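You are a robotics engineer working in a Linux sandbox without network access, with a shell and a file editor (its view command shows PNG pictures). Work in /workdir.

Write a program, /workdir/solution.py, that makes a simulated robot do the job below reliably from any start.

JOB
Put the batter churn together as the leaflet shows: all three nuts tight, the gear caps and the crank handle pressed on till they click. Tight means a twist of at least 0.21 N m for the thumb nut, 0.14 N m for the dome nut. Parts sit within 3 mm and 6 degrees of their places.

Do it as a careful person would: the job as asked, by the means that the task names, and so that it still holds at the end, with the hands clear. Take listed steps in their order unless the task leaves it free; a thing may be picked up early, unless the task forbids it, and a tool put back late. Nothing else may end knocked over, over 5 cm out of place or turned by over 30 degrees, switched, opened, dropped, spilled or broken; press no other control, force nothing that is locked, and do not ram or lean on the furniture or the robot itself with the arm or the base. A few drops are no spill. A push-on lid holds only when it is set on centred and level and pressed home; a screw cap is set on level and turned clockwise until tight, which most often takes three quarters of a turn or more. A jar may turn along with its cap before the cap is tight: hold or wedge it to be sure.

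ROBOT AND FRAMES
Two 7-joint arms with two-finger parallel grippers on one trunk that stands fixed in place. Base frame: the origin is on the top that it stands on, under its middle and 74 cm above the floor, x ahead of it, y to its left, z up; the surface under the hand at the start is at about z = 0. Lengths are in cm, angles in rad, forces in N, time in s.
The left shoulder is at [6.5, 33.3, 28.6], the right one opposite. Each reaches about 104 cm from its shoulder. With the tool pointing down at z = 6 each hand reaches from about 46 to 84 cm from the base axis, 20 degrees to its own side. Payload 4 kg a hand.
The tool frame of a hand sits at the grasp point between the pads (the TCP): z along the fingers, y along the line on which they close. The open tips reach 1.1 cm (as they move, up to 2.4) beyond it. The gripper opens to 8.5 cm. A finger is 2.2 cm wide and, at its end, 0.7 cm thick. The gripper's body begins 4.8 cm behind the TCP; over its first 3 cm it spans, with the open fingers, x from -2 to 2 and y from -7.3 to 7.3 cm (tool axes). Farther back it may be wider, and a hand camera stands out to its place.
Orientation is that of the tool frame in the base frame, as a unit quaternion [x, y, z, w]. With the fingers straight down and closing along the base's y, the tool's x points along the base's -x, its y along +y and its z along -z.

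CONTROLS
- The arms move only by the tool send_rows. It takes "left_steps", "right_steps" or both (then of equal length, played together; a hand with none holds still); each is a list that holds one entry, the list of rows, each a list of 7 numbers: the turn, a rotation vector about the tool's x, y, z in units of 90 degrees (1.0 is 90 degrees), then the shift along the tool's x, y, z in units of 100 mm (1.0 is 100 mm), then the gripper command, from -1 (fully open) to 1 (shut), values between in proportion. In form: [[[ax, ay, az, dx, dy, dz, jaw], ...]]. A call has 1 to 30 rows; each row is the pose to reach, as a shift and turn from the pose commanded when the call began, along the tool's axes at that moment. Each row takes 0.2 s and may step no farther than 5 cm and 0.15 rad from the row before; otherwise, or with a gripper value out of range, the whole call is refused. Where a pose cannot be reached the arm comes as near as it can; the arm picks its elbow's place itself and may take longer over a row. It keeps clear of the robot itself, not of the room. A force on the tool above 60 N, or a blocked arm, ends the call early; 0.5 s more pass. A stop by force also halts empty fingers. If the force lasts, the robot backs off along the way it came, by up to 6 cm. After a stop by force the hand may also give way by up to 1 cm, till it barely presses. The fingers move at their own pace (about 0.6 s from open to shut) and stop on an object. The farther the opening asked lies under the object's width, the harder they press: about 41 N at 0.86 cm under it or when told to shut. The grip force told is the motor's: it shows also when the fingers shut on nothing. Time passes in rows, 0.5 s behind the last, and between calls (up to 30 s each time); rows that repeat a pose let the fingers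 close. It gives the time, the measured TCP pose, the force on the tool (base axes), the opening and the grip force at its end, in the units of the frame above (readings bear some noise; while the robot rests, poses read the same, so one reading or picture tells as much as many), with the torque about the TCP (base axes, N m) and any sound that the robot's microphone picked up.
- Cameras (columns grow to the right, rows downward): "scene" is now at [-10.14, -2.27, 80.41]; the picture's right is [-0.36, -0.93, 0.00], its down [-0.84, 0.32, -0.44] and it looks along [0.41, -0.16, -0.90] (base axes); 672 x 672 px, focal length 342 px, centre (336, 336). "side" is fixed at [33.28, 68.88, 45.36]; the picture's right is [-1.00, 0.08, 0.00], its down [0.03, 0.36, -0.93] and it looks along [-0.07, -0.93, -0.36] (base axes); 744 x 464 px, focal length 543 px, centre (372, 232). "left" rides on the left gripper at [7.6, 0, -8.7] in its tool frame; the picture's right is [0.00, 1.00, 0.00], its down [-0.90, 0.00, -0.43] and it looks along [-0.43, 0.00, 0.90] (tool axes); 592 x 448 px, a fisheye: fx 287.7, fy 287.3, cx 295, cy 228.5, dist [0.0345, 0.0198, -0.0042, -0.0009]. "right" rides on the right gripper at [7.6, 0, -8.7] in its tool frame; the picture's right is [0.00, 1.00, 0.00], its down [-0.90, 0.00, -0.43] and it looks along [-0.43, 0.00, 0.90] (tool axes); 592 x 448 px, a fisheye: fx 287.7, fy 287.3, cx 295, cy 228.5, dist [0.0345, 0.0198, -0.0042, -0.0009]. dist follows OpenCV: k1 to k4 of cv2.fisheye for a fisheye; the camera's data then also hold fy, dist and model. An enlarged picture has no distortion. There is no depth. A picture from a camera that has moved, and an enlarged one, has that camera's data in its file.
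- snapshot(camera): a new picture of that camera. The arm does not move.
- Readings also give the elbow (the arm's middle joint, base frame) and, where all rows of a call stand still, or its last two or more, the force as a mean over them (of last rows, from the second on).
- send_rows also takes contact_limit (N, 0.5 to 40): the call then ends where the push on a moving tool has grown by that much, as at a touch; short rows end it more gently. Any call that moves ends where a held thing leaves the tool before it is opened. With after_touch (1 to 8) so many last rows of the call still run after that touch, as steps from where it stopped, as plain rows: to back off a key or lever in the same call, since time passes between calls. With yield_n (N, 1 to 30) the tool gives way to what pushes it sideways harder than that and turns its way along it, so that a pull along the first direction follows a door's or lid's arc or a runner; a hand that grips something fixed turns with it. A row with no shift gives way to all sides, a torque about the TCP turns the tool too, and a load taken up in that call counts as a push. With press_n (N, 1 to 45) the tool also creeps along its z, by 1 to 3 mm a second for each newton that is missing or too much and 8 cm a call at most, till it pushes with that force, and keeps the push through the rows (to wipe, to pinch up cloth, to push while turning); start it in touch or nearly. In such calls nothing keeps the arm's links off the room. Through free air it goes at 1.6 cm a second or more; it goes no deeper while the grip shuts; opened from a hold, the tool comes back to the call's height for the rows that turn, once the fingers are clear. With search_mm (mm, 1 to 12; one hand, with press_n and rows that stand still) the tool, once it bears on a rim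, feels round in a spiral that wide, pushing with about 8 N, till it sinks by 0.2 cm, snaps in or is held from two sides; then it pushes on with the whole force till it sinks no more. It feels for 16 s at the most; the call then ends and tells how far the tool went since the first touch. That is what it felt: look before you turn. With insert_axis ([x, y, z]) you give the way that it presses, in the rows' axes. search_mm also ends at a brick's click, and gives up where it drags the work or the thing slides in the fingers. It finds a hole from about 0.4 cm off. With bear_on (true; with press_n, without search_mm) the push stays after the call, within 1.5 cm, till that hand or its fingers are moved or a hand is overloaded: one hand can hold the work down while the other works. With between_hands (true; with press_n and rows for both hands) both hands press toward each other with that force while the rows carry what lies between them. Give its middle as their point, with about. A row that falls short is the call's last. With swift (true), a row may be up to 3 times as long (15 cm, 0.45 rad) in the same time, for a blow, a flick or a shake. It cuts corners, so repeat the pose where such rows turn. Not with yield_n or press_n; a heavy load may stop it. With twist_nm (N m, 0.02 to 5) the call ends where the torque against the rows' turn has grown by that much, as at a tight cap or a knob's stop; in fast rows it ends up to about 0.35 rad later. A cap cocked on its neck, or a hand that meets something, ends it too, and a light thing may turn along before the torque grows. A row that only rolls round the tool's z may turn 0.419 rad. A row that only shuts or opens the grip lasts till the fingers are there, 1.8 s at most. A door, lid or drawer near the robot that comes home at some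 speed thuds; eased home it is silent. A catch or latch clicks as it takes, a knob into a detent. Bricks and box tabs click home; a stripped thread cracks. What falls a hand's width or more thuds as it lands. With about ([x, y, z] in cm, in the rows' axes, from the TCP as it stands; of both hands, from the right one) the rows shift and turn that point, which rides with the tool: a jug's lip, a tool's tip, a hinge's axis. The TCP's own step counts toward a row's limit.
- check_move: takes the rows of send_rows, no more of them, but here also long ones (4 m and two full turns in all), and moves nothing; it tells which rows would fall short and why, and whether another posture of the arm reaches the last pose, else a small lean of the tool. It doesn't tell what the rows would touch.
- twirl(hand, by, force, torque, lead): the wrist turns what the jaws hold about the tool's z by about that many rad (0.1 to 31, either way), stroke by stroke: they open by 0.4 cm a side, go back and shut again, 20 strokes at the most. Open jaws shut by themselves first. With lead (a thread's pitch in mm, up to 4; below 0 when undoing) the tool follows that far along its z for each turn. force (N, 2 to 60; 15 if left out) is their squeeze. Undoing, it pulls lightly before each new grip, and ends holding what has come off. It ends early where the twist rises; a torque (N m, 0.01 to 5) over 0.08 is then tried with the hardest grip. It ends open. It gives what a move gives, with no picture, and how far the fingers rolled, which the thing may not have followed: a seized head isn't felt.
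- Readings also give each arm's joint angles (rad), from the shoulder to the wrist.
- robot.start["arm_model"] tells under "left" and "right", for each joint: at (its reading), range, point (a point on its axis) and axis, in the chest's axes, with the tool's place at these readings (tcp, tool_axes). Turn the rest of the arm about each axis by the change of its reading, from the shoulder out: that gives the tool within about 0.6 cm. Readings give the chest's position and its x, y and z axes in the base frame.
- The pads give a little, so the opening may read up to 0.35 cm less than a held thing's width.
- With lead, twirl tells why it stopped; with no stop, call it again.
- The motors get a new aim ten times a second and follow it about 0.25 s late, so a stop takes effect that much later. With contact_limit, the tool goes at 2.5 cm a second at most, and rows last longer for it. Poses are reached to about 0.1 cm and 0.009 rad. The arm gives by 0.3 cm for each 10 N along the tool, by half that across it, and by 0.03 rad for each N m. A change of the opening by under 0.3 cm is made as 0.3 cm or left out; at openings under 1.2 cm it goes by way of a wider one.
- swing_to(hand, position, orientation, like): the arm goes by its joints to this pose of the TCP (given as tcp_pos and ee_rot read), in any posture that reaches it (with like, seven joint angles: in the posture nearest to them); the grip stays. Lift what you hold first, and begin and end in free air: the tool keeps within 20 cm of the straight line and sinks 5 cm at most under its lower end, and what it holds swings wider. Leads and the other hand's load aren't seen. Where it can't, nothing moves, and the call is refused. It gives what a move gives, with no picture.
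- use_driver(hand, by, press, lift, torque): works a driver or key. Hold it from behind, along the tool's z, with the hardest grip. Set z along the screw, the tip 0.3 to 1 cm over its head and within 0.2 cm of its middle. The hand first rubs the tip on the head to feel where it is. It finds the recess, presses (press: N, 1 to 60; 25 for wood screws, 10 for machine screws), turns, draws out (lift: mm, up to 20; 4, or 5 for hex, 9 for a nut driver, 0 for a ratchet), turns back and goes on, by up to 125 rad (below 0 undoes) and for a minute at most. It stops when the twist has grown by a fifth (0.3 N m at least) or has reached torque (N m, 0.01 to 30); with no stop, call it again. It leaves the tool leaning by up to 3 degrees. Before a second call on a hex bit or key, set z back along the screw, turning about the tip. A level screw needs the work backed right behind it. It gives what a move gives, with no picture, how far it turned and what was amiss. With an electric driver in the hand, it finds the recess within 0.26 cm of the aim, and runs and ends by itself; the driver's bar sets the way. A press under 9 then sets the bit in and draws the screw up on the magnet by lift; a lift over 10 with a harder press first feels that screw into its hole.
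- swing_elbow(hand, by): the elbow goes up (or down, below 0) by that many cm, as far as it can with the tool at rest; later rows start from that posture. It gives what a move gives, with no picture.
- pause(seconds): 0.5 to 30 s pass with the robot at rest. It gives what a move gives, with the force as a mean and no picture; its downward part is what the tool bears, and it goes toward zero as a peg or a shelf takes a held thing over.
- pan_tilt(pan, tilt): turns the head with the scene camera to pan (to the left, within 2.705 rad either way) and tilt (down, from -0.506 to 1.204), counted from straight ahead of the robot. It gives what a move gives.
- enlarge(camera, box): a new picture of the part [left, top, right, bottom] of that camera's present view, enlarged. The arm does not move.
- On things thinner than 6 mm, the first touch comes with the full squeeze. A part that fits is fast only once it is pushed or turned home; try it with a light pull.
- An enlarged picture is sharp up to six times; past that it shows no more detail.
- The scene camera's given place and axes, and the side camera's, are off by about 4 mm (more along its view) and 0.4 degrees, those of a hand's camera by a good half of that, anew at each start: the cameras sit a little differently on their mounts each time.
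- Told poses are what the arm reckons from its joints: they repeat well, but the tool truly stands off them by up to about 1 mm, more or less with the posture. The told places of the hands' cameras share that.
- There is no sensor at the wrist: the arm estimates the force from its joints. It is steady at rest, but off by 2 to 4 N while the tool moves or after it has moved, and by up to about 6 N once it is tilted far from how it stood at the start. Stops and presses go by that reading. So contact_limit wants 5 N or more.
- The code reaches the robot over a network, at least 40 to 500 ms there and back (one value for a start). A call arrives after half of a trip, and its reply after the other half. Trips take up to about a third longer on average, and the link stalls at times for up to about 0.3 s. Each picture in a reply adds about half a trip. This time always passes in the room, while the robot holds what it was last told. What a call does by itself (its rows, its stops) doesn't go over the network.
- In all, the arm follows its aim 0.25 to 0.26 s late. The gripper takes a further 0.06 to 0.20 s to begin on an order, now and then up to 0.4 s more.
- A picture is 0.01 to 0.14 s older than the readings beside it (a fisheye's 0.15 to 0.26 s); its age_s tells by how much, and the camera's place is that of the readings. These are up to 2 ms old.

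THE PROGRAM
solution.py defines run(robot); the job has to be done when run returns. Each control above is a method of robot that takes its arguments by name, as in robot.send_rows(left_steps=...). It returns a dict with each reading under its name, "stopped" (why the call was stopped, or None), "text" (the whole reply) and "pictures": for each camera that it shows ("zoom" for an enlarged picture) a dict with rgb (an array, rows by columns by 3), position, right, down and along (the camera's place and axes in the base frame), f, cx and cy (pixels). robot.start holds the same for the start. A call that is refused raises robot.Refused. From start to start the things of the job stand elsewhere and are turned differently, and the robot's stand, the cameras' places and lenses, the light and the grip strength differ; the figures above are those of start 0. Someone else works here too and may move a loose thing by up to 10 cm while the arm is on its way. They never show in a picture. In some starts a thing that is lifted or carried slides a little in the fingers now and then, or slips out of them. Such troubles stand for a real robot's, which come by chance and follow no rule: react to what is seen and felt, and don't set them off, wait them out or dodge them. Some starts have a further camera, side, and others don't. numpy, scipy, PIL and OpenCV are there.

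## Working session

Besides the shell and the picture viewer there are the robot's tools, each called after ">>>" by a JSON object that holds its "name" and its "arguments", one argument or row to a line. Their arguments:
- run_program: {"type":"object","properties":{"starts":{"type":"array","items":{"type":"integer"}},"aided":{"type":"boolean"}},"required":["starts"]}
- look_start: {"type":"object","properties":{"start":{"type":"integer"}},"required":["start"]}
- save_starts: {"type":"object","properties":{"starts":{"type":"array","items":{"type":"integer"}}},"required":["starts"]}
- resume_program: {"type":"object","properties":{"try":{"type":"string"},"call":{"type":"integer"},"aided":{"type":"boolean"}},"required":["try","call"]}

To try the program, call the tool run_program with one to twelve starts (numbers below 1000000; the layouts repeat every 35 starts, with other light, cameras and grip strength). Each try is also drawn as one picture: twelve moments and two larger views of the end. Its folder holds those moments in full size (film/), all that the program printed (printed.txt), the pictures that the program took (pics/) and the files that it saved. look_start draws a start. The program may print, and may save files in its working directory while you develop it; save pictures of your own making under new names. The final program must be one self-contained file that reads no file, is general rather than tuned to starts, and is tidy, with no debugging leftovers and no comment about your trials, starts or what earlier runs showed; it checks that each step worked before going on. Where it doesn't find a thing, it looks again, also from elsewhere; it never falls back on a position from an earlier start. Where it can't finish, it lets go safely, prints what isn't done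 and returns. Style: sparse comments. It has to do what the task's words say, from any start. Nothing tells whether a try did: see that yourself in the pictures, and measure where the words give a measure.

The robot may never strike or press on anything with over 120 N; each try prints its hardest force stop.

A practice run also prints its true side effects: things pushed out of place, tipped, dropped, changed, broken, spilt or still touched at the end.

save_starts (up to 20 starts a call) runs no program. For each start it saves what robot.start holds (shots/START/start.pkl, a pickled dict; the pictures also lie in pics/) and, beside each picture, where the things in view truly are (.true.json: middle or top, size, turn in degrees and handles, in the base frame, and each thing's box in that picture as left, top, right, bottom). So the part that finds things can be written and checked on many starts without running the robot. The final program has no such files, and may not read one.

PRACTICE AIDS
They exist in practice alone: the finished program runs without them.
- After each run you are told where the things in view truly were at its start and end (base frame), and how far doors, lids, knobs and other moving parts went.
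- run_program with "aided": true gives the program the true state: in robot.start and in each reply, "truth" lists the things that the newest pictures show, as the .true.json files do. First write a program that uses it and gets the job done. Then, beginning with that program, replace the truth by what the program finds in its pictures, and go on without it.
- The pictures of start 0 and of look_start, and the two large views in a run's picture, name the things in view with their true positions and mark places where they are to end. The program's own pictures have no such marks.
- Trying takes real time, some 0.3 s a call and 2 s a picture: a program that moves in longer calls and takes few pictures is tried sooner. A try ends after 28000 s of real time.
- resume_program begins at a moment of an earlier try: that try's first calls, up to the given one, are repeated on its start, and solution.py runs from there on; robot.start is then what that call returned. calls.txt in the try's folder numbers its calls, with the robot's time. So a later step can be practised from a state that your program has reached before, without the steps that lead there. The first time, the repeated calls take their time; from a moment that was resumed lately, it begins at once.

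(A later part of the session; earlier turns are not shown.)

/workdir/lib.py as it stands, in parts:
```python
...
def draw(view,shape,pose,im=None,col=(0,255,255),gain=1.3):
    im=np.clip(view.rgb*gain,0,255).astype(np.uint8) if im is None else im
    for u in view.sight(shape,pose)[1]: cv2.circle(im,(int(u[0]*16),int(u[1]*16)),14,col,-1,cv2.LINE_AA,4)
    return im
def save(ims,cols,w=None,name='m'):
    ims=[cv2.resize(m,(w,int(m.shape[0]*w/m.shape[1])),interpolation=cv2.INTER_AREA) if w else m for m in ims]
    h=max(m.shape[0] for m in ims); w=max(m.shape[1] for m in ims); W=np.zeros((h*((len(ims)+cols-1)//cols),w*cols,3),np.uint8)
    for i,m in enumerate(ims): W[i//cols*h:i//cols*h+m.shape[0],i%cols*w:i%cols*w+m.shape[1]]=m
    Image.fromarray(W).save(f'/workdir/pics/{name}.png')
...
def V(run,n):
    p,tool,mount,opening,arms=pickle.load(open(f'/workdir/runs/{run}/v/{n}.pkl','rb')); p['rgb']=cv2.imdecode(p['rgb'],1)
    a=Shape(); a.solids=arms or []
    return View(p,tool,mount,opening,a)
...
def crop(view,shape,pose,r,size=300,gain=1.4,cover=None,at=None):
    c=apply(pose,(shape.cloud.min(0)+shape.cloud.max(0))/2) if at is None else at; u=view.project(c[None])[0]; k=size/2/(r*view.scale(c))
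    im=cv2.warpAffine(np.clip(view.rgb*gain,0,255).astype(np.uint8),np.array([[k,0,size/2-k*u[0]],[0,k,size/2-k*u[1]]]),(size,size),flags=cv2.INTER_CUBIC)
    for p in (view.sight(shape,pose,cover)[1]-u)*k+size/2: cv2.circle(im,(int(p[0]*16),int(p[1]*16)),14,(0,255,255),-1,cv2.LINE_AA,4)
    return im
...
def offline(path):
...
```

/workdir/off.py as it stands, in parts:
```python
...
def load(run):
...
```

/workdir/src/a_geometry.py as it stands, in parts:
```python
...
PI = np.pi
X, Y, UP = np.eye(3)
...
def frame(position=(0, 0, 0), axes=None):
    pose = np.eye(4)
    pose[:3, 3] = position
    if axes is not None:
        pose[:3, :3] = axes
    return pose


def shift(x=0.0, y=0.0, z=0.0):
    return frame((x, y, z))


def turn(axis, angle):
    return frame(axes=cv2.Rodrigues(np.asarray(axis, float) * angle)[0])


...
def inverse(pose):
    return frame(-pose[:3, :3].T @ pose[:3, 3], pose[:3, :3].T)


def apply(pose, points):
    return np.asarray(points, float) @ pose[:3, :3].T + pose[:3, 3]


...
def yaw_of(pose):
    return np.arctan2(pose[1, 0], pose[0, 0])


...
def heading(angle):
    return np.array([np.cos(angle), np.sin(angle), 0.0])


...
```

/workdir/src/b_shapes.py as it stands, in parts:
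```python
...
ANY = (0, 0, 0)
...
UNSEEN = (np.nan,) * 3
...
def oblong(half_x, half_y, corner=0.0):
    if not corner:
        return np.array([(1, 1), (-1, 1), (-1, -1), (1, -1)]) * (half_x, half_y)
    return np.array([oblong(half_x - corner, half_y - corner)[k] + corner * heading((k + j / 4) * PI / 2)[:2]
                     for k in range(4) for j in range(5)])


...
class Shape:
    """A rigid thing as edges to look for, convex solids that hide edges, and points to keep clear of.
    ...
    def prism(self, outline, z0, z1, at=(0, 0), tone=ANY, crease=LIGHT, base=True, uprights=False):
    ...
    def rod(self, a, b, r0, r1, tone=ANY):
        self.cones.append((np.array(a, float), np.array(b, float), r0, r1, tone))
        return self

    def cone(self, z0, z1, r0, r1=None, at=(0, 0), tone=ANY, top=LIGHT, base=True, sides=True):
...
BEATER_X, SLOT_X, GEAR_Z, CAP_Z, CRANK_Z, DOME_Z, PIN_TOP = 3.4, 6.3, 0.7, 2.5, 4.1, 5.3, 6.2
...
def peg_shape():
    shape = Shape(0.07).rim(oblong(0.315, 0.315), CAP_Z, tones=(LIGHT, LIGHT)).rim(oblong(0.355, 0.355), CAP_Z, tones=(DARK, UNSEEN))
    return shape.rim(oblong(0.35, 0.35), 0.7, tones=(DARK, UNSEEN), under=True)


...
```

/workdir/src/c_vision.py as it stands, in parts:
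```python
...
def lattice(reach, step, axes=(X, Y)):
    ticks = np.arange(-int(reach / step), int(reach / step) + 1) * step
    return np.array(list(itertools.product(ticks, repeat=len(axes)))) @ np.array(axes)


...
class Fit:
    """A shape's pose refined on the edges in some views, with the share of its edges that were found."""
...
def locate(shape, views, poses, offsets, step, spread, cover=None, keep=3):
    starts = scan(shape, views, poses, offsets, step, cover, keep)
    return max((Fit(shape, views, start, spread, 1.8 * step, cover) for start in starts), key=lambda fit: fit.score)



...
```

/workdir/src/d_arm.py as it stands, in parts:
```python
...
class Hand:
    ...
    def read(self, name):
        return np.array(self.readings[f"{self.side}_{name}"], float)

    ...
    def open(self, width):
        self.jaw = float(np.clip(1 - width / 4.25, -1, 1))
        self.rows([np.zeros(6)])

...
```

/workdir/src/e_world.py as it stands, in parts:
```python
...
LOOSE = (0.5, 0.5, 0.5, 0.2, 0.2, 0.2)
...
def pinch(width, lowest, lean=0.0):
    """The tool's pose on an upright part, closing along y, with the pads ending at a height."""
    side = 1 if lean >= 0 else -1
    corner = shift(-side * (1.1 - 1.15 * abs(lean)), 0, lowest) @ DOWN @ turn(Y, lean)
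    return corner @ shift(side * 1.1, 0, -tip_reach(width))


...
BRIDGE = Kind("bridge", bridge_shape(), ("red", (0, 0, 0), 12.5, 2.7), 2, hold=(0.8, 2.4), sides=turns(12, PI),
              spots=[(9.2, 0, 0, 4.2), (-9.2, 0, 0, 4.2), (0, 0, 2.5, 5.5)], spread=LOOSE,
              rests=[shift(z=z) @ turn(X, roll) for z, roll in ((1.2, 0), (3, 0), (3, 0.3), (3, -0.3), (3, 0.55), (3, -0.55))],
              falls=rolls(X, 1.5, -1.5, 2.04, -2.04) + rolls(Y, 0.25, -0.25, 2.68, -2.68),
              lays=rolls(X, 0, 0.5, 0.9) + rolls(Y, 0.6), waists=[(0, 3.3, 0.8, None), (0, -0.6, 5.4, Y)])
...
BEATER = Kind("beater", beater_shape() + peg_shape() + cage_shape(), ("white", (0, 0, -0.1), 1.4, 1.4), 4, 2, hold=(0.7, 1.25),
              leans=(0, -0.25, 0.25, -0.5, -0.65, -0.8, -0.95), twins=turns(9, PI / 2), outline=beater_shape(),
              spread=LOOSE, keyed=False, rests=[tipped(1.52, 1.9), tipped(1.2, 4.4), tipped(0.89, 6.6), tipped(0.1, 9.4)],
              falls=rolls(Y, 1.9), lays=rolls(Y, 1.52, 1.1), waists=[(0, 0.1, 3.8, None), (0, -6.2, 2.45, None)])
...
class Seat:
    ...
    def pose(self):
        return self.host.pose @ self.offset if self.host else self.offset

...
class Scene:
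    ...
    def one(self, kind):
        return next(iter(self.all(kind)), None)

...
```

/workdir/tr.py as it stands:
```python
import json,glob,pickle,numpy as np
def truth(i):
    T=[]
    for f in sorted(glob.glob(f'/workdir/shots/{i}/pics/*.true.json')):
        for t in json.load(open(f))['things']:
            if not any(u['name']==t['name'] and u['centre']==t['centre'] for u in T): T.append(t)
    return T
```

```bash
cd /workdir && grep -h '^held' runs/023_start*/log.txt | awk '{print}' | sed 's/  */ /g' | awk '{ if ($6!=0) print }' | cut -c1-110 | head -60; grep -h '^held' runs/023_start*/log.txt | wc -l; grep -h SLIDE runs/02[23]_start*/log.txt | sed 's/  */ /g' | cut -c1-130 | head -40
```

```text
held 64 [0.43, 0.67, 0.81] 2 [ 5.58 -0.19 0.06 -0.02 -0.07 0.25]
held 78 [0.6, 0.65, 0.71] 1 [ 0.09 -0.42 0.16 0.04 -0.05 0.06]
held 118 [0.55, 0.58, 0.73] 2 [ 1.71 -0.1 -1.21 -0.02 -1.46 -0.04]
held 49 [0.44, 0.75, 0.81] 1 [ 0.04 0.01 -0.04 0.06 0.17 -0.04]
held 55 [0.73, 0.73, 0.88] 2 [ 1.05 0.27 -0.59 0.04 -0.15 -0.03]
held 71 [0.63, 0.7, 0.71] 1 [-0.45 -0.17 0.21 -0.06 -0.08 -0.01]
held 91 [0.34, 0.81, 0.6] 1 [-0.51 -0.52 0.08 -0.05 0.01 0.66]
held 95 [0.78, 0.83, 0.82] 1 [-0.31 0.39 -0.01 -0.04 0.06 0.03]
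held 103 [0.57, 0.56, 0.71] 2 [-4. 0.02 5.92 -0.06 0.22 0.01]
held 107 [0.57, 0.63, 0.74] 2 [ 2.58 -0.02 -4.39 0.04 0.37 -0.04]
held 115 [0.64, 0.7, 0.7] 1 [ 0.13 0.04 0.02 -0.06 0.12 0.05]
held 119 [0.55, 0.64, 0.7] 1 [-0.01 0.21 0.03 0.15 -0.05 -0.25]
held 127 [0.23, 0.33, 0.37] 1 [-1.2 -0.1 -0.01 -0.06 0.25 -0.1 ]
held 139 [0.15, 0.78, 0.84] 1 [-1.17 0.1 -0.13 0.01 -0.15 -0.06]
held 144 [0.7, 0.74, 0.74] 1 [-0.26 0.2 -0.08 -0.04 -0.07 -0.04]
held 199 [0.55, 0.59, 0.6] 1 [-0.42 -0.11 -0. -0. -0.15 -0.02]
held 204 [0.43, 0.57, 0.54] 1 [-0.56 0.16 -0.03 0.01 -0.1 -0. ]
held 208 [0.65, 0.75, 0.32] 1 [ 0.06 0.33 0.25 -0.04 0.03 0. ]
held 220 [0.7, 0.78, 0.82] 1 [ 0.02 -0.52 0.07 -0.03 -0.12 -0. ]
held 225 [0.65, 0.69, 0.48] 1 [-0.21 -0.1 0.03 -0.03 0.08 -0.02]
held 72 [0.38, 0.64, 0.76] 2 [ 1.15 0.23 0.74 0.06 0.01 -0.08]
held 86 [0.55, 0.75, 0.77] 1 [ 0.61 0.04 0.08 0. -0.11 -0.02]
held 102 [0.74, 0.81, 0.81] 1 [ 0.31 -0.09 0.14 0.03 0.05 0.02]
held 106 [0.54, 0.86, 0.86] 1 [-0.01 -0.11 -0.03 -0. -0. 0.82]
held 110 [0.15, 0.55, 0.84] 2 [-0.3 0.03 2.15 0.01 -0.02 0.01]
held 122 [0.67, 0.71, 0.71] 1 [-0.26 0.07 -0.07 0.04 0.08 0.02]
held 134 [0.62, 0.68, 0.7] 1 [ 0.2 -0.03 0.04 -0.02 -0.17 -0.03]
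held 138 [0.69, 0.74, 0.71] 1 [-0.27 0.31 0.01 0.01 0.03 0.02]
held 216 [0.79, 0.85, 0.85] 1 [ 0.36 0.04 0.05 -0.09 0. 0.06]
held 230 [0.52, 0.65, 0.63] 1 [-0.44 0.11 -0.04 0.03 -0.01 0.02]
held 241 [0.3, 0.68, 0.57] 1 [-0.49 -0.12 0.1 -0. -0.09 0. ]
held 273 [0.42, 0.6, 0.7] 2 [-2.42 -0.17 2.96 -0.02 -0.21 -0.11]
held 278 [0.63, 0.7, 0.63] 1 [-0.21 -0.09 -0.02 -0.05 -0.02 -0.01]
held 294 [0.68, 0.87, 0.88] 1 [-0.21 -0.16 0.02 0.03 -0.2 -0.02]
held 299 [0.71, 0.84, 0.85] 1 [-0.34 -0.12 -0.07 -0.01 0.06 0.01]
held 68 [0.17, 0.17, 0.34] 2 [ 2.86 0.02 10.03 0.07 -1.2 0.08]
held 74 [0.33, 0.37, 0.56] 2 [0.1 0.38 9.7 0.07 1. 0.07]
held 104 [0.62, 0.82, 0.89] 1 [ 0.3 -0.07 0.21 0.04 0.09 -0.03]
held 108 [0.64, 0.81, 0.81] 1 [-0.19 0.36 -0.04 -0.02 -0.04 -0.44]
held 125 [0.81, 0.85, 0.87] 1 [-0.14 0.37 0.13 0.04 0.08 0.02]
held 137 [0.49, 0.62, 0.73] 2 [-2.93 -0.02 4.89 0.05 0.35 -0.3 ]
held 141 [0.39, 0.51, 0.54] 1 [-0.11 -0. -0.03 0.06 0.51 0.37]
held 153 [0.55, 0.67, 0.72] 1 [ 0.09 0.24 0.01 -0.02 0.28 0.05]
held 160 [0.34, 0.44, 0.33] 1 [-0.29 0.28 0. -0. 0.03 -0.17]
held 50 [0.67, 0.81, 0.81] 1 [-0.11 -0.59 0.03 0.03 -0.07 0.16]
held 56 [0.78, 0.84, 0.87] 1 [ 0.03 0.14 -0. 0.03 0.07 -0.03]
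held 64 [0.6, 0.67, 0.72] 1 [ 0.1 -0.25 0.37 -0. -0.04 -0.01]
held 72 [0.17, 0.58, 0.33] 1 [-0.3 -0.16 0.1 0.08 0.05 -0.43]
held 92 [0.61, 0.67, 0.45] 1 [ 0.25 -0.19 0.1 0. 0.07 0.03]
held 96 [0.24, 0.76, 0.76] 1 [0.78 0.58 0.07 0.02 0.11 0.03]
held 104 [0.67, 0.74, 0.75] 1 [-0.11 -0.46 0. 0.09 0.14 -0.1 ]
held 116 [0.5, 0.59, 0.65] 1 [-0.63 0.17 -0.03 0.03 0.05 0.07]
held 120 [0.62, 0.68, 0.69] 1 [ 0.31 -0.28 0.07 -0.04 0.12 0.02]
held 128 [0.47, 0.56, 0.65] 1 [-0.23 -0.42 0.07 0.32 -0.17 0.1 ]
held 144 [0.79, 0.85, 0.86] 1 [-0.17 0.14 -0.07 -0.07 -0.11 -0.01]
held 164 [0.73, 0.8, 0.57] 1 [ 0.24 -0.23 0.11 -0.01 -0.02 -0. ]
held 187 [0.51, 0.58, 0.67] 1 [-0.31 -0.22 0.17 -0.02 -0.05 0.07]
held 192 [0.52, 0.57, 0.68] 2 [-0.73 -0.1 1.24 -0.04 -0.28 0.04]
held 208 [0.71, 0.87, 0.88] 1 [-0.14 -0.44 0.06 0.07 -0.2 -0.06]
held 213 [0.82, 0.86, 0.86] 1 [-0.26 -0.13 -0.04 -0.03 0.08 0.02]
333
SLIDE 305 bowl wiper [-5.46 0.01 10.33] -> [-5.52 -0.05 16.33] at [ 44.5 -54.1 5.3] -88.0 0
SLIDE 306 bowl wiper [-5.52 -0.05 16.33] -> [ 0.61 20.63 21.59] at [ 44.5 -54.1 5.3] -88.0 0
SLIDE 307 bowl wiper [ 0.61 20.63 21.59] -> [-35.29 17.69 25.14] at [ 44.5 -54.1 5.3] -88.0 0
SLIDE 311 bowl wiper [-35.29 17.69 25.14] -> [-41.56 25.21 16.6 ] at [ 44.5 -54.1 5.3] -88.0 0
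SLIDE 314 bowl wiper [-41.56 25.21 16.6 ] -> [-41.76 21.74 16.79] at [ 44.5 -54.1 5.3] -88.0 0
SLIDE 317 bowl wiper [-41.76 21.74 16.79] -> [-41.73 21.89 16.23] at [ 44.5 -54.1 5.3] -88.0 0
SLIDE 319 bowl wiper [-41.73 21.89 16.23] -> [-41.79 21.86 14.69] at [ 44.5 -54.1 5.3] -88.0 0
SLIDE 320 bowl wiper [-41.79 21.86 14.69] -> [-41.78 21.85 10.1 ] at [ 44.5 -54.1 5.3] -88.0 0
SLIDE 321 bowl wiper [-41.78 21.85 10.1 ] -> [-41.77 21.81 8.76] at [ 44.5 -54.1 5.3] -88.0 0
SLIDE 528 gear cap [1.07 5.05 6.57] -> [-7.5 16.84 16.55] at [ 30. -49.8 1.1] -105.0 0
SLIDE 529 gear cap [-7.5 16.84 16.55] -> [-20.72 17.09 26.97] at [ 30. -49.8 1.1] -105.0 0
SLIDE 533 gear cap [-20.72 17.09 26.97] -> [-29.17 16.37 24.59] at [ 30. -49.8 1.1] -105.0 0
SLIDE 536 gear cap [-29.17 16.37 24.59] -> [-29.48 16.37 23.07] at [ 30. -49.8 1.1] -105.0 0
SLIDE 540 gear cap [-29.48 16.37 23.07] -> [-29.7 16.33 22.11] at [ 30. -49.8 1.1] -105.0 0
SLIDE 232 thumb nut [ 0.18 -0.02 2.09] -> [ 0.3 -0.02 2.42] at [21.5 26.2 16.5] 80.0 1
SLIDE 287 bowl wiper [-5.66 0.31 10.31] -> [-5.8 0.31 16.36] at [ 45.3 -29.3 5.3] -90.0 0
SLIDE 288 bowl wiper [-5.8 0.31 16.36] -> [ 3.25 31.46 25.03] at [ 45.3 -29.3 5.3] -90.0 0
SLIDE 292 bowl wiper [ 3.25 31.46 25.03] -> [ 8.59 39.65 16.47] at [ 45.3 -29.3 5.3] -90.0 0
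SLIDE 292 bowl wiper [-0.07 0.03 5.31] -> [-0.14 -0.12 5.67] at [29.1 8. 16.3] 11.0 0
SLIDE 295 bowl wiper [ 8.59 39.65 16.47] -> [ 4.93 38.96 16.3 ] at [ 45.3 -29.3 5.3] -90.0 0
SLIDE 298 bowl wiper [ 4.93 38.96 16.3 ] -> [11.02 32.62 25.29] at [ 45.3 -29.3 5.3] -90.0 0
SLIDE 302 bowl wiper [11.02 32.62 25.29] -> [ 9.05 39.61 16.88] at [ 45.3 -29.3 5.3] -90.0 0
SLIDE 305 bowl wiper [ 9.05 39.61 16.88] -> [ 5.64 38.8 17.07] at [ 45.3 -29.3 5.3] -90.0 0
SLIDE 309 bowl wiper [ 5.64 38.8 17.07] -> [ 5.38 38.89 15.34] at [ 45.3 -29.3 5.3] -90.0 0
SLIDE 310 bowl wiper [ 5.38 38.89 15.34] -> [ 5.3 38.91 10.71] at [ 45.3 -29.3 5.3] -90.0 0
SLIDE 311 bowl wiper [ 5.3 38.91 10.71] -> [ 5.23 38.95 9.08] at [ 45.3 -29.3 5.3] -90.0 0
SLIDE 341 bowl wiper [ 0.19 -0.13 5.16] -> [-0.1 -0.01 5.33] at [20.2 5.5 14.8] -169.0 0
SLIDE 307 bowl wiper [ 5.69 0.35 10.12] -> [-7.99 28.07 18.01] at [ 41.7 -60.2 5.3] -93.0 0
SLIDE 308 bowl wiper [-7.99 28.07 18.01] -> [-45.62 -9.67 25.1 ] at [ 41.7 -60.2 5.3] -93.0 0
SLIDE 312 bowl wiper [-45.62 -9.67 25.1 ] -> [-53.17 -1.4 16.77] at [ 41.7 -60.2 5.3] -93.0 0
SLIDE 315 bowl wiper [-53.17 -1.4 16.77] -> [-51.71 -4.54 16.66] at [ 41.7 -60.2 5.3] -93.0 0
SLIDE 318 bowl wiper [-51.71 -4.54 16.66] -> [-51.43 -4.39 17.59] at [ 41.7 -60.2 5.3] -93.0 0
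SLIDE 319 bowl wiper [-51.43 -4.39 17.59] -> [-51.43 -4.35 16.01] at [ 41.7 -60.2 5.3] -93.0 0
SLIDE 320 bowl wiper [-51.43 -4.35 16.01] -> [-51.59 -4.29 11.42] at [ 41.7 -60.2 5.3] -93.0 0
SLIDE 321 bowl wiper [-51.59 -4.29 11.42] -> [-51.61 -4.29 9.97] at [ 41.7 -60.2 5.3] -93.0 0
SLIDE 277 bowl wiper [ 4.08 -0.12 11.12] -> [ 9.11 24.16 26.98] at [ 41.3 -33.4 5.3] -80.0 0
SLIDE 281 bowl wiper [ 9.11 24.16 26.98] -> [ 9.81 35.32 19.95] at [ 41.3 -33.4 5.3] -80.0 0
SLIDE 284 bowl wiper [ 9.81 35.32 19.95] -> [ 8.65 32.12 18.16] at [ 41.3 -33.4 5.3] -80.0 0
SLIDE 288 bowl wiper [ 8.65 32.12 18.16] -> [ 8.86 32.07 16.48] at [ 41.3 -33.4 5.3] -80.0 0
SLIDE 289 bowl wiper [ 8.86 32.07 16.48] -> [ 9.54 32.09 11.92] at [ 41.3 -33.4 5.3] -80.0 0
```

```bash
cd /workdir && grep 'churn bridge' runs/023_start18/truth.txt | head; cat > g4.py <<'E'
exec(open('lib.py').read())
run='023_start18'
vs=[V(run,n) for n in (88,89,90)]
w=offline(run+'/ck_bowl1.pkl'); h=w.right
for v in vs: v.pose=v.tool@h.mount
b=w.scene.one(BRIDGE)
f=Fit(BRIDGE.shape,vs,frame((14.23,4.95,2.84),b.pose[:3,:3]),LOOSE,0.4); print(f.score,f.pose[:3,3],yaw_of(f.pose))
ims=[draw(v,BRIDGE.shape,f.pose) for v in vs]
hv=[V(run,n) for n in (91,92,93)]
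for v in hv: v.pose=v.tool@h.mount
P=shift(*(hv[0].tool[:3,3]-(14.04,5.03,7.63)))@f.pose
ims+=[draw(v,BRIDGE.shape,P) for v in hv]
save(ims,3,420)
E
python g4.py
```

```text
164 churn bridge [14.2, 5.0, 7.1] -114.0 0
166 churn bridge [14.2, 5.0, 7.1] -114.0 0
167 churn bridge [14.2, 5.0, 7.1] -114.0 0
168 churn bridge [14.2, 5.0, 7.1] -114.0 0
169 churn bridge [14.2, 5.0, 11.6] -114.0 0
170 churn bridge [28.6, -9.6, 16.2] -158.0 17
171 churn bridge [19.0, -33.6, 1.9] 134.0 117
0.49888543096840066 [14.23  4.94  2.84] 1.1686958916820123
```

View /workdir/pics/m.png

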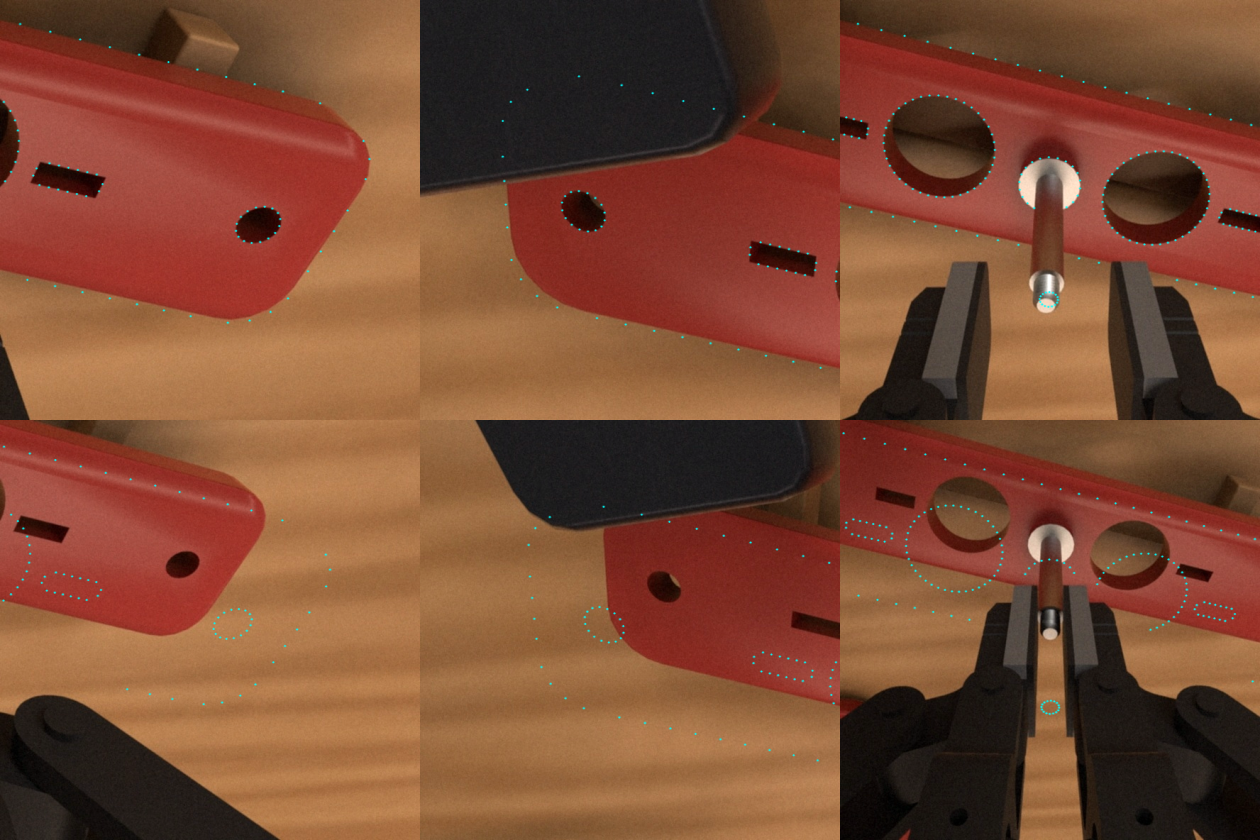

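```bash
cd /workdir && for r in runs/023_start*; do awk -v r=${r##*start} '/^=====/{b=($2=="beater"||$3=="beater"); if(b) printf "\n%s %s: ", r, $0} b&&/^grip/{printf " g%s", $2} b&&/^held/{gsub(/ +/," "); printf " | %s", substr($0,6)} b&&/^TROUBLE|^searched/{printf " !%s", substr($0,1,40)}' $r/log.txt; done | sed 's/===== //; s/  */ /g; s/, /,/g; s/\[ /[/g; s/lean/l/; s/0\.\([0-9]\)/.\1/g' | cut -c1-230
```

```text
11 beater left 4.99 l .8 [27.74 -4.21 1.58]: g.73 | 123 [.28,.28,.35] 0 [0. .03 -0. -0. 0. .04] !TROUBLE the beater has shifted in the fi !TROUBLE there is no free way for the arm !TROUBLE there is no free way for the arm !TROUBLE
11 beater left 4.3 l 1.1 [5.89 -22.91 1.86]: g1.01 | 131 [.55,.57,.64] 0 [.05 -.24 .01 0. 0. -.03] | 135 [.58,.61,.63] 0 [.08 -.02 .02 0. -0. -.04]
12 beater left 2.48 l .65 [59.02 -32.81 2.98]: !TROUBLE the beater is not where it was
12 stage beater right 1.48 5.06 3.8 [57.95 -35.95 1.51] [59.67 -35.68 1.9 ]: g3.72 | 181 [.6,.62,.65] 0 [.03 -.21 .01 0. 0. .04]
12 beater left 3.93 l .65 [61.69 -37.65 1.82]: g.99 | 184 [.46,.47,.49] 0 [-.06 -.01 -0. 0. -.01 0. ] | 188 [.45,.45,.55] 0 [.01 .1 -0. -0. 0. .01] !TROUBLE the beater seems to lie where no
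12 stage beater right 2.14 5.57 3.8 [11.16 -12.23 1.71] [59.67 -35.68 1.9 ]: g3.77 | 205 [.59,.62,.59] 0 [.04 .06 -0. .01 0. -.01]
12 beater left 3.51 l .65 [61.74 -37.66 1.74]: g.71 | 208 [.3,.34,.34] 0 [.01 .22 .01 -.01 -0. .04] !TROUBLE the beater has shifted in the fi | 212 [.38,.39,.36] 0 [.05 -.08 .01 -0. 0. 0. ]
13 stage beater right 1.24 4.41 .7 [43.77 -42.5 1.27] [53.67 -35.68 1.9 ]: g.91 | 157 [.29,.3,.35] 0 [-.09 -.02 -.01 -0. .01 -.04] !TROUBLE the beater has shifted in the fi !TROUBLE the beater cannot be brought ove !TROUBLE the be
13 stage beater right 1.25 5.32 .7 [48.63 -35.97 1.72] [5.67 -35.68 1.9 ]: g.68 | 160 [.34,.44,.33] 1 [-.29 .28 0. -0. .03 -.17]
13 beater left 4.1 l .5 [52.69 -37.68 1.71]: !TROUBLE the fingers met something at the
13 beater left 4.89 l .5 [52.61 -37.82 1.59]: !TROUBLE the fingers met something at the
13 beater left 4.18 l .5 [52.6 -37.78 1.62]: !TROUBLE the fingers met something at the
13 beater left 4.0 l .5 [52.6 -37.75 1.72]: !TROUBLE the fingers met something at the
14 beater right 4.95 l 1.1 [59.42 -22.43 1.09]: g.99 | 120 [.62,.68,.69] 1 [.31 -.28 .07 -.04 .12 .02] | 124 [.59,.61,.64] 0 [.02 -.1 0. 0. 0. -.04]
14 stage beater left .72 4.99 .7 [2.32 -.46 .65] [44.54 -.01 1.9 ]: g.96 | 128 [.47,.56,.65] 1 [-.23 -.42 .07 .32 -.17 .1 ]
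14 beater left 4.76 l .8 [47.35 -.03 1.63]: g.96 | 131 [.35,.38,.32] 0 [.04 0. 0. -0. -0. .01] | 135 [.36,.38,.39] 0 [.05 -.06 0. 0. 0. .01] !searched 1.95 [.32 .82] !searched .0 [-1.18 -.98]
15 beater right 3.65 l .65 [47.11 -4.18 3.58]: !TROUBLE the beater is not where it was
15 beater right 6.13 l .95 [47.97 -4.89 1.27]: g.72 | 200 [.51,.65,.6] 1 [-.52 .27 -.09 .21 .02 .05] | 204 [.54,.58,.53] 0 [-.04 .07 -.02 -0. .01 .05]
15 stage beater left .88 4.22 3.8 [43.53 -18.04 1.68] [44.68 26.67 1.9 ]: g3.72 | 208 [.56,.63,.67] 1 [.63 -.47 .11 -.24 .25 -.01]
15 beater right 3.34 l .65 [46.74 28.65 1.79]: g.72 !TROUBLE the beater has slipped out of th
15 beater right 4.01 l .65 [47.57 27.94 1.21]: g1.0 | 215 [.54,.59,.64] 1 [.53 -.03 -.04 .01 .08 .07] | 219 [.48,.47,.51] 0 [.07 -.05 .01 0. -0. 0. ] !searched 1.45 [-4.81 .35] !searched .45 [1.29 .65] | 223 [.26,.31,.29] 1 [-.8 -
16 beater left 5.27 l .95 [26.2 -25.34 1.76]: g.68 | 171 [.5,.64,.58] 1 [.01 .03 0. .48 .04 .28] !TROUBLE the beater has slipped out of th
16 beater left 6.49 l .95 [1.26 -6.28 .73]: g.99 | 176 [.54,.56,.52] 0 [-.04 .21 -0. .01 -0. -.04] | 180 [.51,.53,.54] 0 [.12 -.04 .02 -.01 -0. .04]
16 stage beater right .95 4.17 2.45 [66.37 -46.56 1.95] [53.67 -5.68 1.9 ]: g2.31 | 184 [.49,.5,.67] 2 [-6.83 -.4 -4.61 -.26 .83 -.02]
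16 beater right 3.44 l .65 [55.66 -52.64 1.54]: !TROUBLE the beater has moved
16 beater right 3.36 l .5 [56.53 -53.6 1.62]: !TROUBLE the fingers met something at the
16 beater right 3.52 l .8 [56.56 -53.63 1.38]: g.99 | 190 [.52,.56,.59] 1 [-.44 -.05 .19 -.09 .06 .03] | 194 [.55,.57,.6] 0 [-.05 .02 0. -0. -.01 -.01]
17 beater right 4.9 l .95 [65.9 -23.66 1.03]: !TROUBLE the beater has moved
17 beater right 5.07 l .95 [65.24 -22.54 1.74]: g1.0 | 122 [.53,.56,.56] 0 [-.05 -.4 -.01 .01 0. .04] | 126 [.56,.57,.5] 0 [-.02 -.01 0. .01 -0. -.01]
17 stage beater right .74 3.86 3.8 [46.82 -.32 1.73] [65.67 -26.68 1.9 ]: g3.76 | 130 [.33,.45,.65] 2 [-2.99 -.42 -.72 -.12 .43 -.01]
17 beater left 3.23 l .65 [67.67 -28.65 1.61]: g.72 | 133 [.51,.5,.53] 0 [0. -.06 0. .01 -0. .01] | 137 [.48,.56,.39] 1 [.48 .04 -0. .03 .09 .05]
19 stage beater right .28 4.45 .7 [58.74 -54.31 1.24] [44.99 -26.54 1.9 ]: g.97 | 144 [.36,.45,.46] 1 [.78 -.19 .04 0. -.04 .1 ]
19 beater right 4.18 l .8 [45. -29.31 1.76]: g.99 | 147 [.56,.61,.6] 1 [.19 .12 .07 .15 .01 .07] | 151 [.58,.59,.59] 0 [.13 -.13 .02 -0. -.01 .03]
19 stage beater right 4.92 9.87 3.8 [49.39 -7.6 .56] [42.01 -3.46 1.9 ]: g3.73 | 155 [.3,.36,.49] 2 [2.49 -.33 -6.32 -.02 .96 .01]
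19 beater right 4.95 l .95 [42.03 -27.64 1.77]: g.99 | 158 [.56,.64,.63] 1 [.29 -.23 .1 -.1 .24 -.05] | 162 [.54,.58,.66] 1 [-.11 -.05 .07 -.03 .36 -.04]
4 stage beater right 1.32 4.46 3.8 [6.07 -21.89 1.66] [62.67 -26.68 1.9 ]: !TROUBLE the beater is not where it was
4 stage beater right 1.56 4.86 3.8 [6.13 -21.7 1.38] [5.67 -26.68 1.9 ]: !TROUBLE the beater is not where it was
4 stage beater right 2.02 5.23 3.8 [6.13 -21.71 1.41] [5.67 -26.68 1.9 ]: g3.71 | 137 [.46,.51,.5] 1 [-.27 .21 -.04 -.13 .17 .06] !TROUBLE the beater lies awkwardly
4 stage beater right 1.48 6.36 2.45 [48.47 22.66 1.28] [44.54 2.99 1.9 ]: g3.1 !TROUBLE the beater is not rightly in the
4 stage beater right .97 5.95 3.8 [42.66 -8.92 1.59] [42.32 -5.67 1.9 ]: !TROUBLE the fingers met something at the
4 beater right 8.0 l 1.1 [42.39 -8.87 1.67]: g.97 | 144 [.53,.67,.67] 1 [.3 -.14 .08 .02 -.21 .05] | 148 [.57,.62,.63] 1 [.05 -.12 .06 .3 .11 .21]
4 stage beater right .76 4.87 2.45 [48.24 22.8 1.7 ] [44.54 2.99 1.9 ]: !TROUBLE the beater is not where it was
4 stage beater right 1.16 5.78 2.45 [48.06 22.92 1.92] [44.54 2.99 1.9 ]: g3.1 !TROUBLE the beater is not rightly in the
4 stage beater right 1.31 6.0 2.45 [48.24 22.9 1.65] [44.54 2.99 1.9 ]: g3.1 !TROUBLE the beater is not rightly in the
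4 stage beater right 1.77 6.33 2.45 [48.26 22.84 1.72] [44.54 2.99 1.9 ]: g3.1 !TROUBLE the beater is not rightly in the
4 stage beater right 2.09 7.52 2.45 [48.15 23.14 1.32] [44.54 2.99 1.9 ]: g3.1 !TROUBLE the beater is not rightly in the
4 stage beater left 1.27 6.53 2.45 [48.28 23.08 1.7 ] [45.01 2.54 1.9 ]: g3.13 !TROUBLE the beater is not rightly in the
4 stage beater left 1.22 6.66 3.8 [48. 23.04 1.79] [45.01 2.54 1.9 ]: g3.71 | 180 [.53,.62,.67] 1 [.68 -.31 .09 -.04 -.13 .05]
4 beater right 5.94 l .65 [45.05 23.33 1.81]: g.72 | 183 [.39,.55,.49] 1 [.43 .37 .04 .36 .17 .59] | 187 [.41,.51,.49] 1 [1.17 -.2 .09 .25 -.26 .3 ]
9 beater right 3.84 l .95 [55.03 -47.74 1.56]: g.72 | 138 [.61,.63,.61] 0 [.13 -.14 .01 0. .01 .05] | 141 [.55,.57,.57] 0 [.05 -.1 .01 0. -.01 -.03]
9 beater left 6.32 l 1.1 [48.28 -32.98 1.22]: g1.01 | 145 [.6,.62,.69] 0 [.07 -.23 .01 0. -0. .07] | 149 [.5,.61,.65] 1 [.62 .03 .11 .06 -.11 .06]
```

```bash
cd /workdir && cat > g5.py <<'E'
exec(open('lib.py').read())
CASES=[(11,123,.8),(11,131,1.1),(12,184,.65),(12,208,.65),(14,131,.8),(15,200,.95),(19,147,.8),(4,183,.65),(9,138,.95),(17,133,.65),(17,122,.95),(16,190,.8)]
def held(s,n,lean):
    run=f'023_start{s}'; w=offline(run+'/ck_calib.pkl'); v=V(run,n)
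    L=open(f'runs/{run}/log.txt').read().split('\n'); i=next(i for i,l in enumerate(L) if l.startswith(f'held {n} '))
    side=next(l for l in L[i::-1] if l.startswith('=====')).split()[2]
    v.pose=v.tool@getattr(w,side).mount
    grip=inverse(pinch(0.7,1.25,-lean))
    poses=[v.tool@grip@turn(UP,r) for r in np.arange(0,PI/2,PI/16)]
    f=locate(BEATER.shape,[v],poses,lattice(0.4,0.1,(v.tool[:3,0],v.tool[:3,2])),0.1,(0.2,0.2,0.2,0.05,0.05,0.2),keep=6)
    return v,f
if __name__=='__main__':
    ims=[];out=[]
    for c in CASES:
        v,f=held(*c); print(c,round(f.score,2),f.count,v.size,v.bend is None); ims.append(crop(v,BEATER.shape,f.pose,5.5,420,at=apply(f.pose,(0,0,-2.2)))); out.append((c,v.pose,f.pose))
    save(ims[:6],3); pickle.dump(out,open('beaters.pkl','wb'))
E
python g5.py
```

```text
(11, 123, 0.8) 0.53 362 [592 592] True
(11, 131, 1.1) 0.63 354 [592 448] False
(12, 184, 0.65) 0.5 364 [592 592] True
(12, 208, 0.65) 0.47 339 [592 592] True
(14, 131, 0.8) 0.58 337 [592 592] True
(15, 200, 0.95) 0.59 359 [592 592] True
(19, 147, 0.8) 0.58 380 [592 592] True
(4, 183, 0.65) 0.63 329 [592 592] True
(9, 138, 0.95) 0.63 374 [592 592] True
(17, 133, 0.65) 0.51 327 [592 592] True
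(17, 122, 0.95) 0.55 394 [592 592] True
(16, 190, 0.8) 0.56 386 [592 592] True
```

View /workdir/pics/m.png

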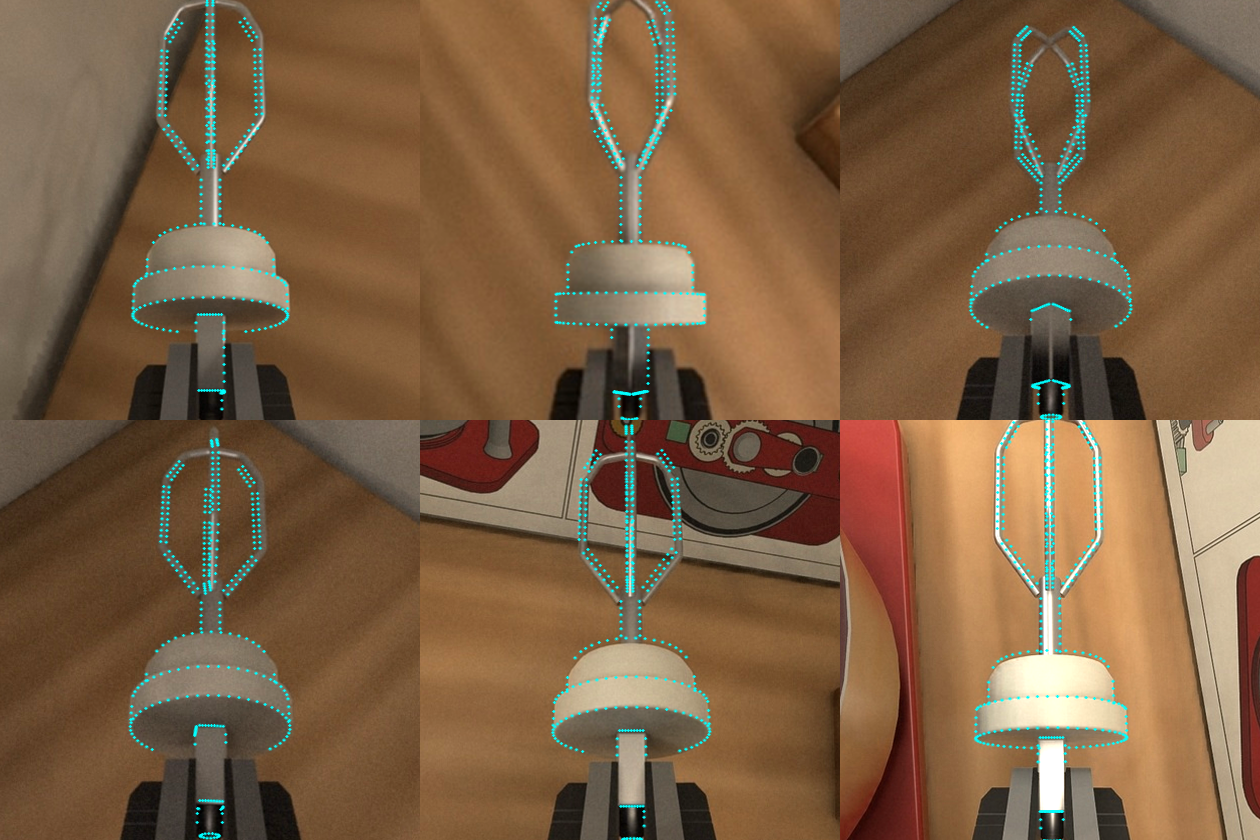

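```bash
cd /workdir && cat > g6.py <<'E'
exec(open('lib.py').read())
D=pickle.load(open('beaters.pkl','rb'))
VS=[]
for (s,n,l),vp,fp in D:
    v=V(f'023_start{s}',n); v.pose=vp; VS.append([v,fp])
P=dict(R=1.47,z1=-4.8,z2=-7.6,r3=0.9,z3=-8.7,z0=-3.3,r0=0.25,t=0.09,sh=0.25,j1=-0.85,j2=-1.12,jr=1.4,J=1.6,H=1.9)
def model(p):
    shape = Shape(0.22).cone(0, 0.7, p['H'], top=ANY).cone(p['j1'], 0, p['J'], top=None, base=False)
    shape.cone(p['j2'], p['j1'], p['jr'], p['J'], top=None).cone(-3.3, p['j2'], p['sh'], top=None, base=False)
    shape.prism(oblong(0.335, 0.335), 0.7, CAP_Z, crease=UNSEEN, base=False, uprights=True)
    shape=shape.cone(CAP_Z, 3.1, 0.28, top=None, base=False).cone(3.1, 3.2, 0.28, 0.21, top=ANY, base=False, sides=False)
    c=Shape(0.4); wire=((p['r0'],p['z0']),(p['R'],p['z1']),(p['R'],p['z2']),(p['r3'],p['z3']))
    for k in range(4):
        b=[r*heading(k*PI/2)+z*UP for r,z in wire]
        for a,e in zip(b,b[1:]): c.rod(a,e,p['t'],p['t'])
    return shape+peg_shape()+c
def score(p,upd=False):
    m=model(p); s=[]
    for x in VS:
        f=Fit(m,[x[0]],x[1],(0.2,0.2,0.2,0.05,0.05,0.2),0.12); s.append(f.score)
        if upd: x[1]=f.pose
    return np.mean(s)
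score(P,True); best=score(P,True); print(best)
step=dict(R=.04,z1=.1,z2=.1,r3=.08,z3=.1,z0=.12,r0=.06,t=.015,sh=.02,j1=.08,j2=.05,jr=.06,J=.02,H=.02)
for it in range(3):
    for k in P:
        for sg in (1,-1):
            moved=False
            for _ in range(4):
                q=dict(P); q[k]+=sg*step[k]/(1+it/2); s=score(q)
                if s>best+0.0005: best,P,moved=s,q,True
                else: break
            if moved: break
    best=score(P,True); print(round(best,3),{k:round(v,2) for k,v in P.items()},flush=True)
m=model(P); save([crop(v,m,f,5.5,420,at=apply(f,(0,0,-3.5))) for v,f in VS[:12:2]],3)
E
time python g6.py
```

```text
0.5819987698816164
0.659 {'R': 1.39, 'z1': -4.8, 'z2': -7.5, 'r3': 0.82, 'z3': -8.6, 'z0': -3.18, 'r0': 0.25, 't': 0.09, 'sh': 0.23, 'j1': -0.85, 'j2': -1.12, 'jr': 1.4, 'J': 1.6, 'H': 1.9}
0.664 {'R': 1.39, 'z1': -4.8, 'z2': -7.43, 'r3': 0.82, 'z3': -8.53, 'z0': -3.1, 'r0': 0.21, 't': 0.09, 'sh': 0.23, 'j1': -0.85, 'j2': -1.12, 'jr': 1.4, 'J': 1.6, 'H': 1.9}
0.664 {'R': 1.39, 'z1': -4.8, 'z2': -7.43, 'r3': 0.82, 'z3': -8.53, 'z0': -3.1, 'r0': 0.21, 't': 0.09, 'sh': 0.23, 'j1': -0.85, 'j2': -1.12, 'jr': 1.4, 'J': 1.6, 'H': 1.9}
real	1m23.328s
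user	1m23.306s
sys	0m0.221s
```

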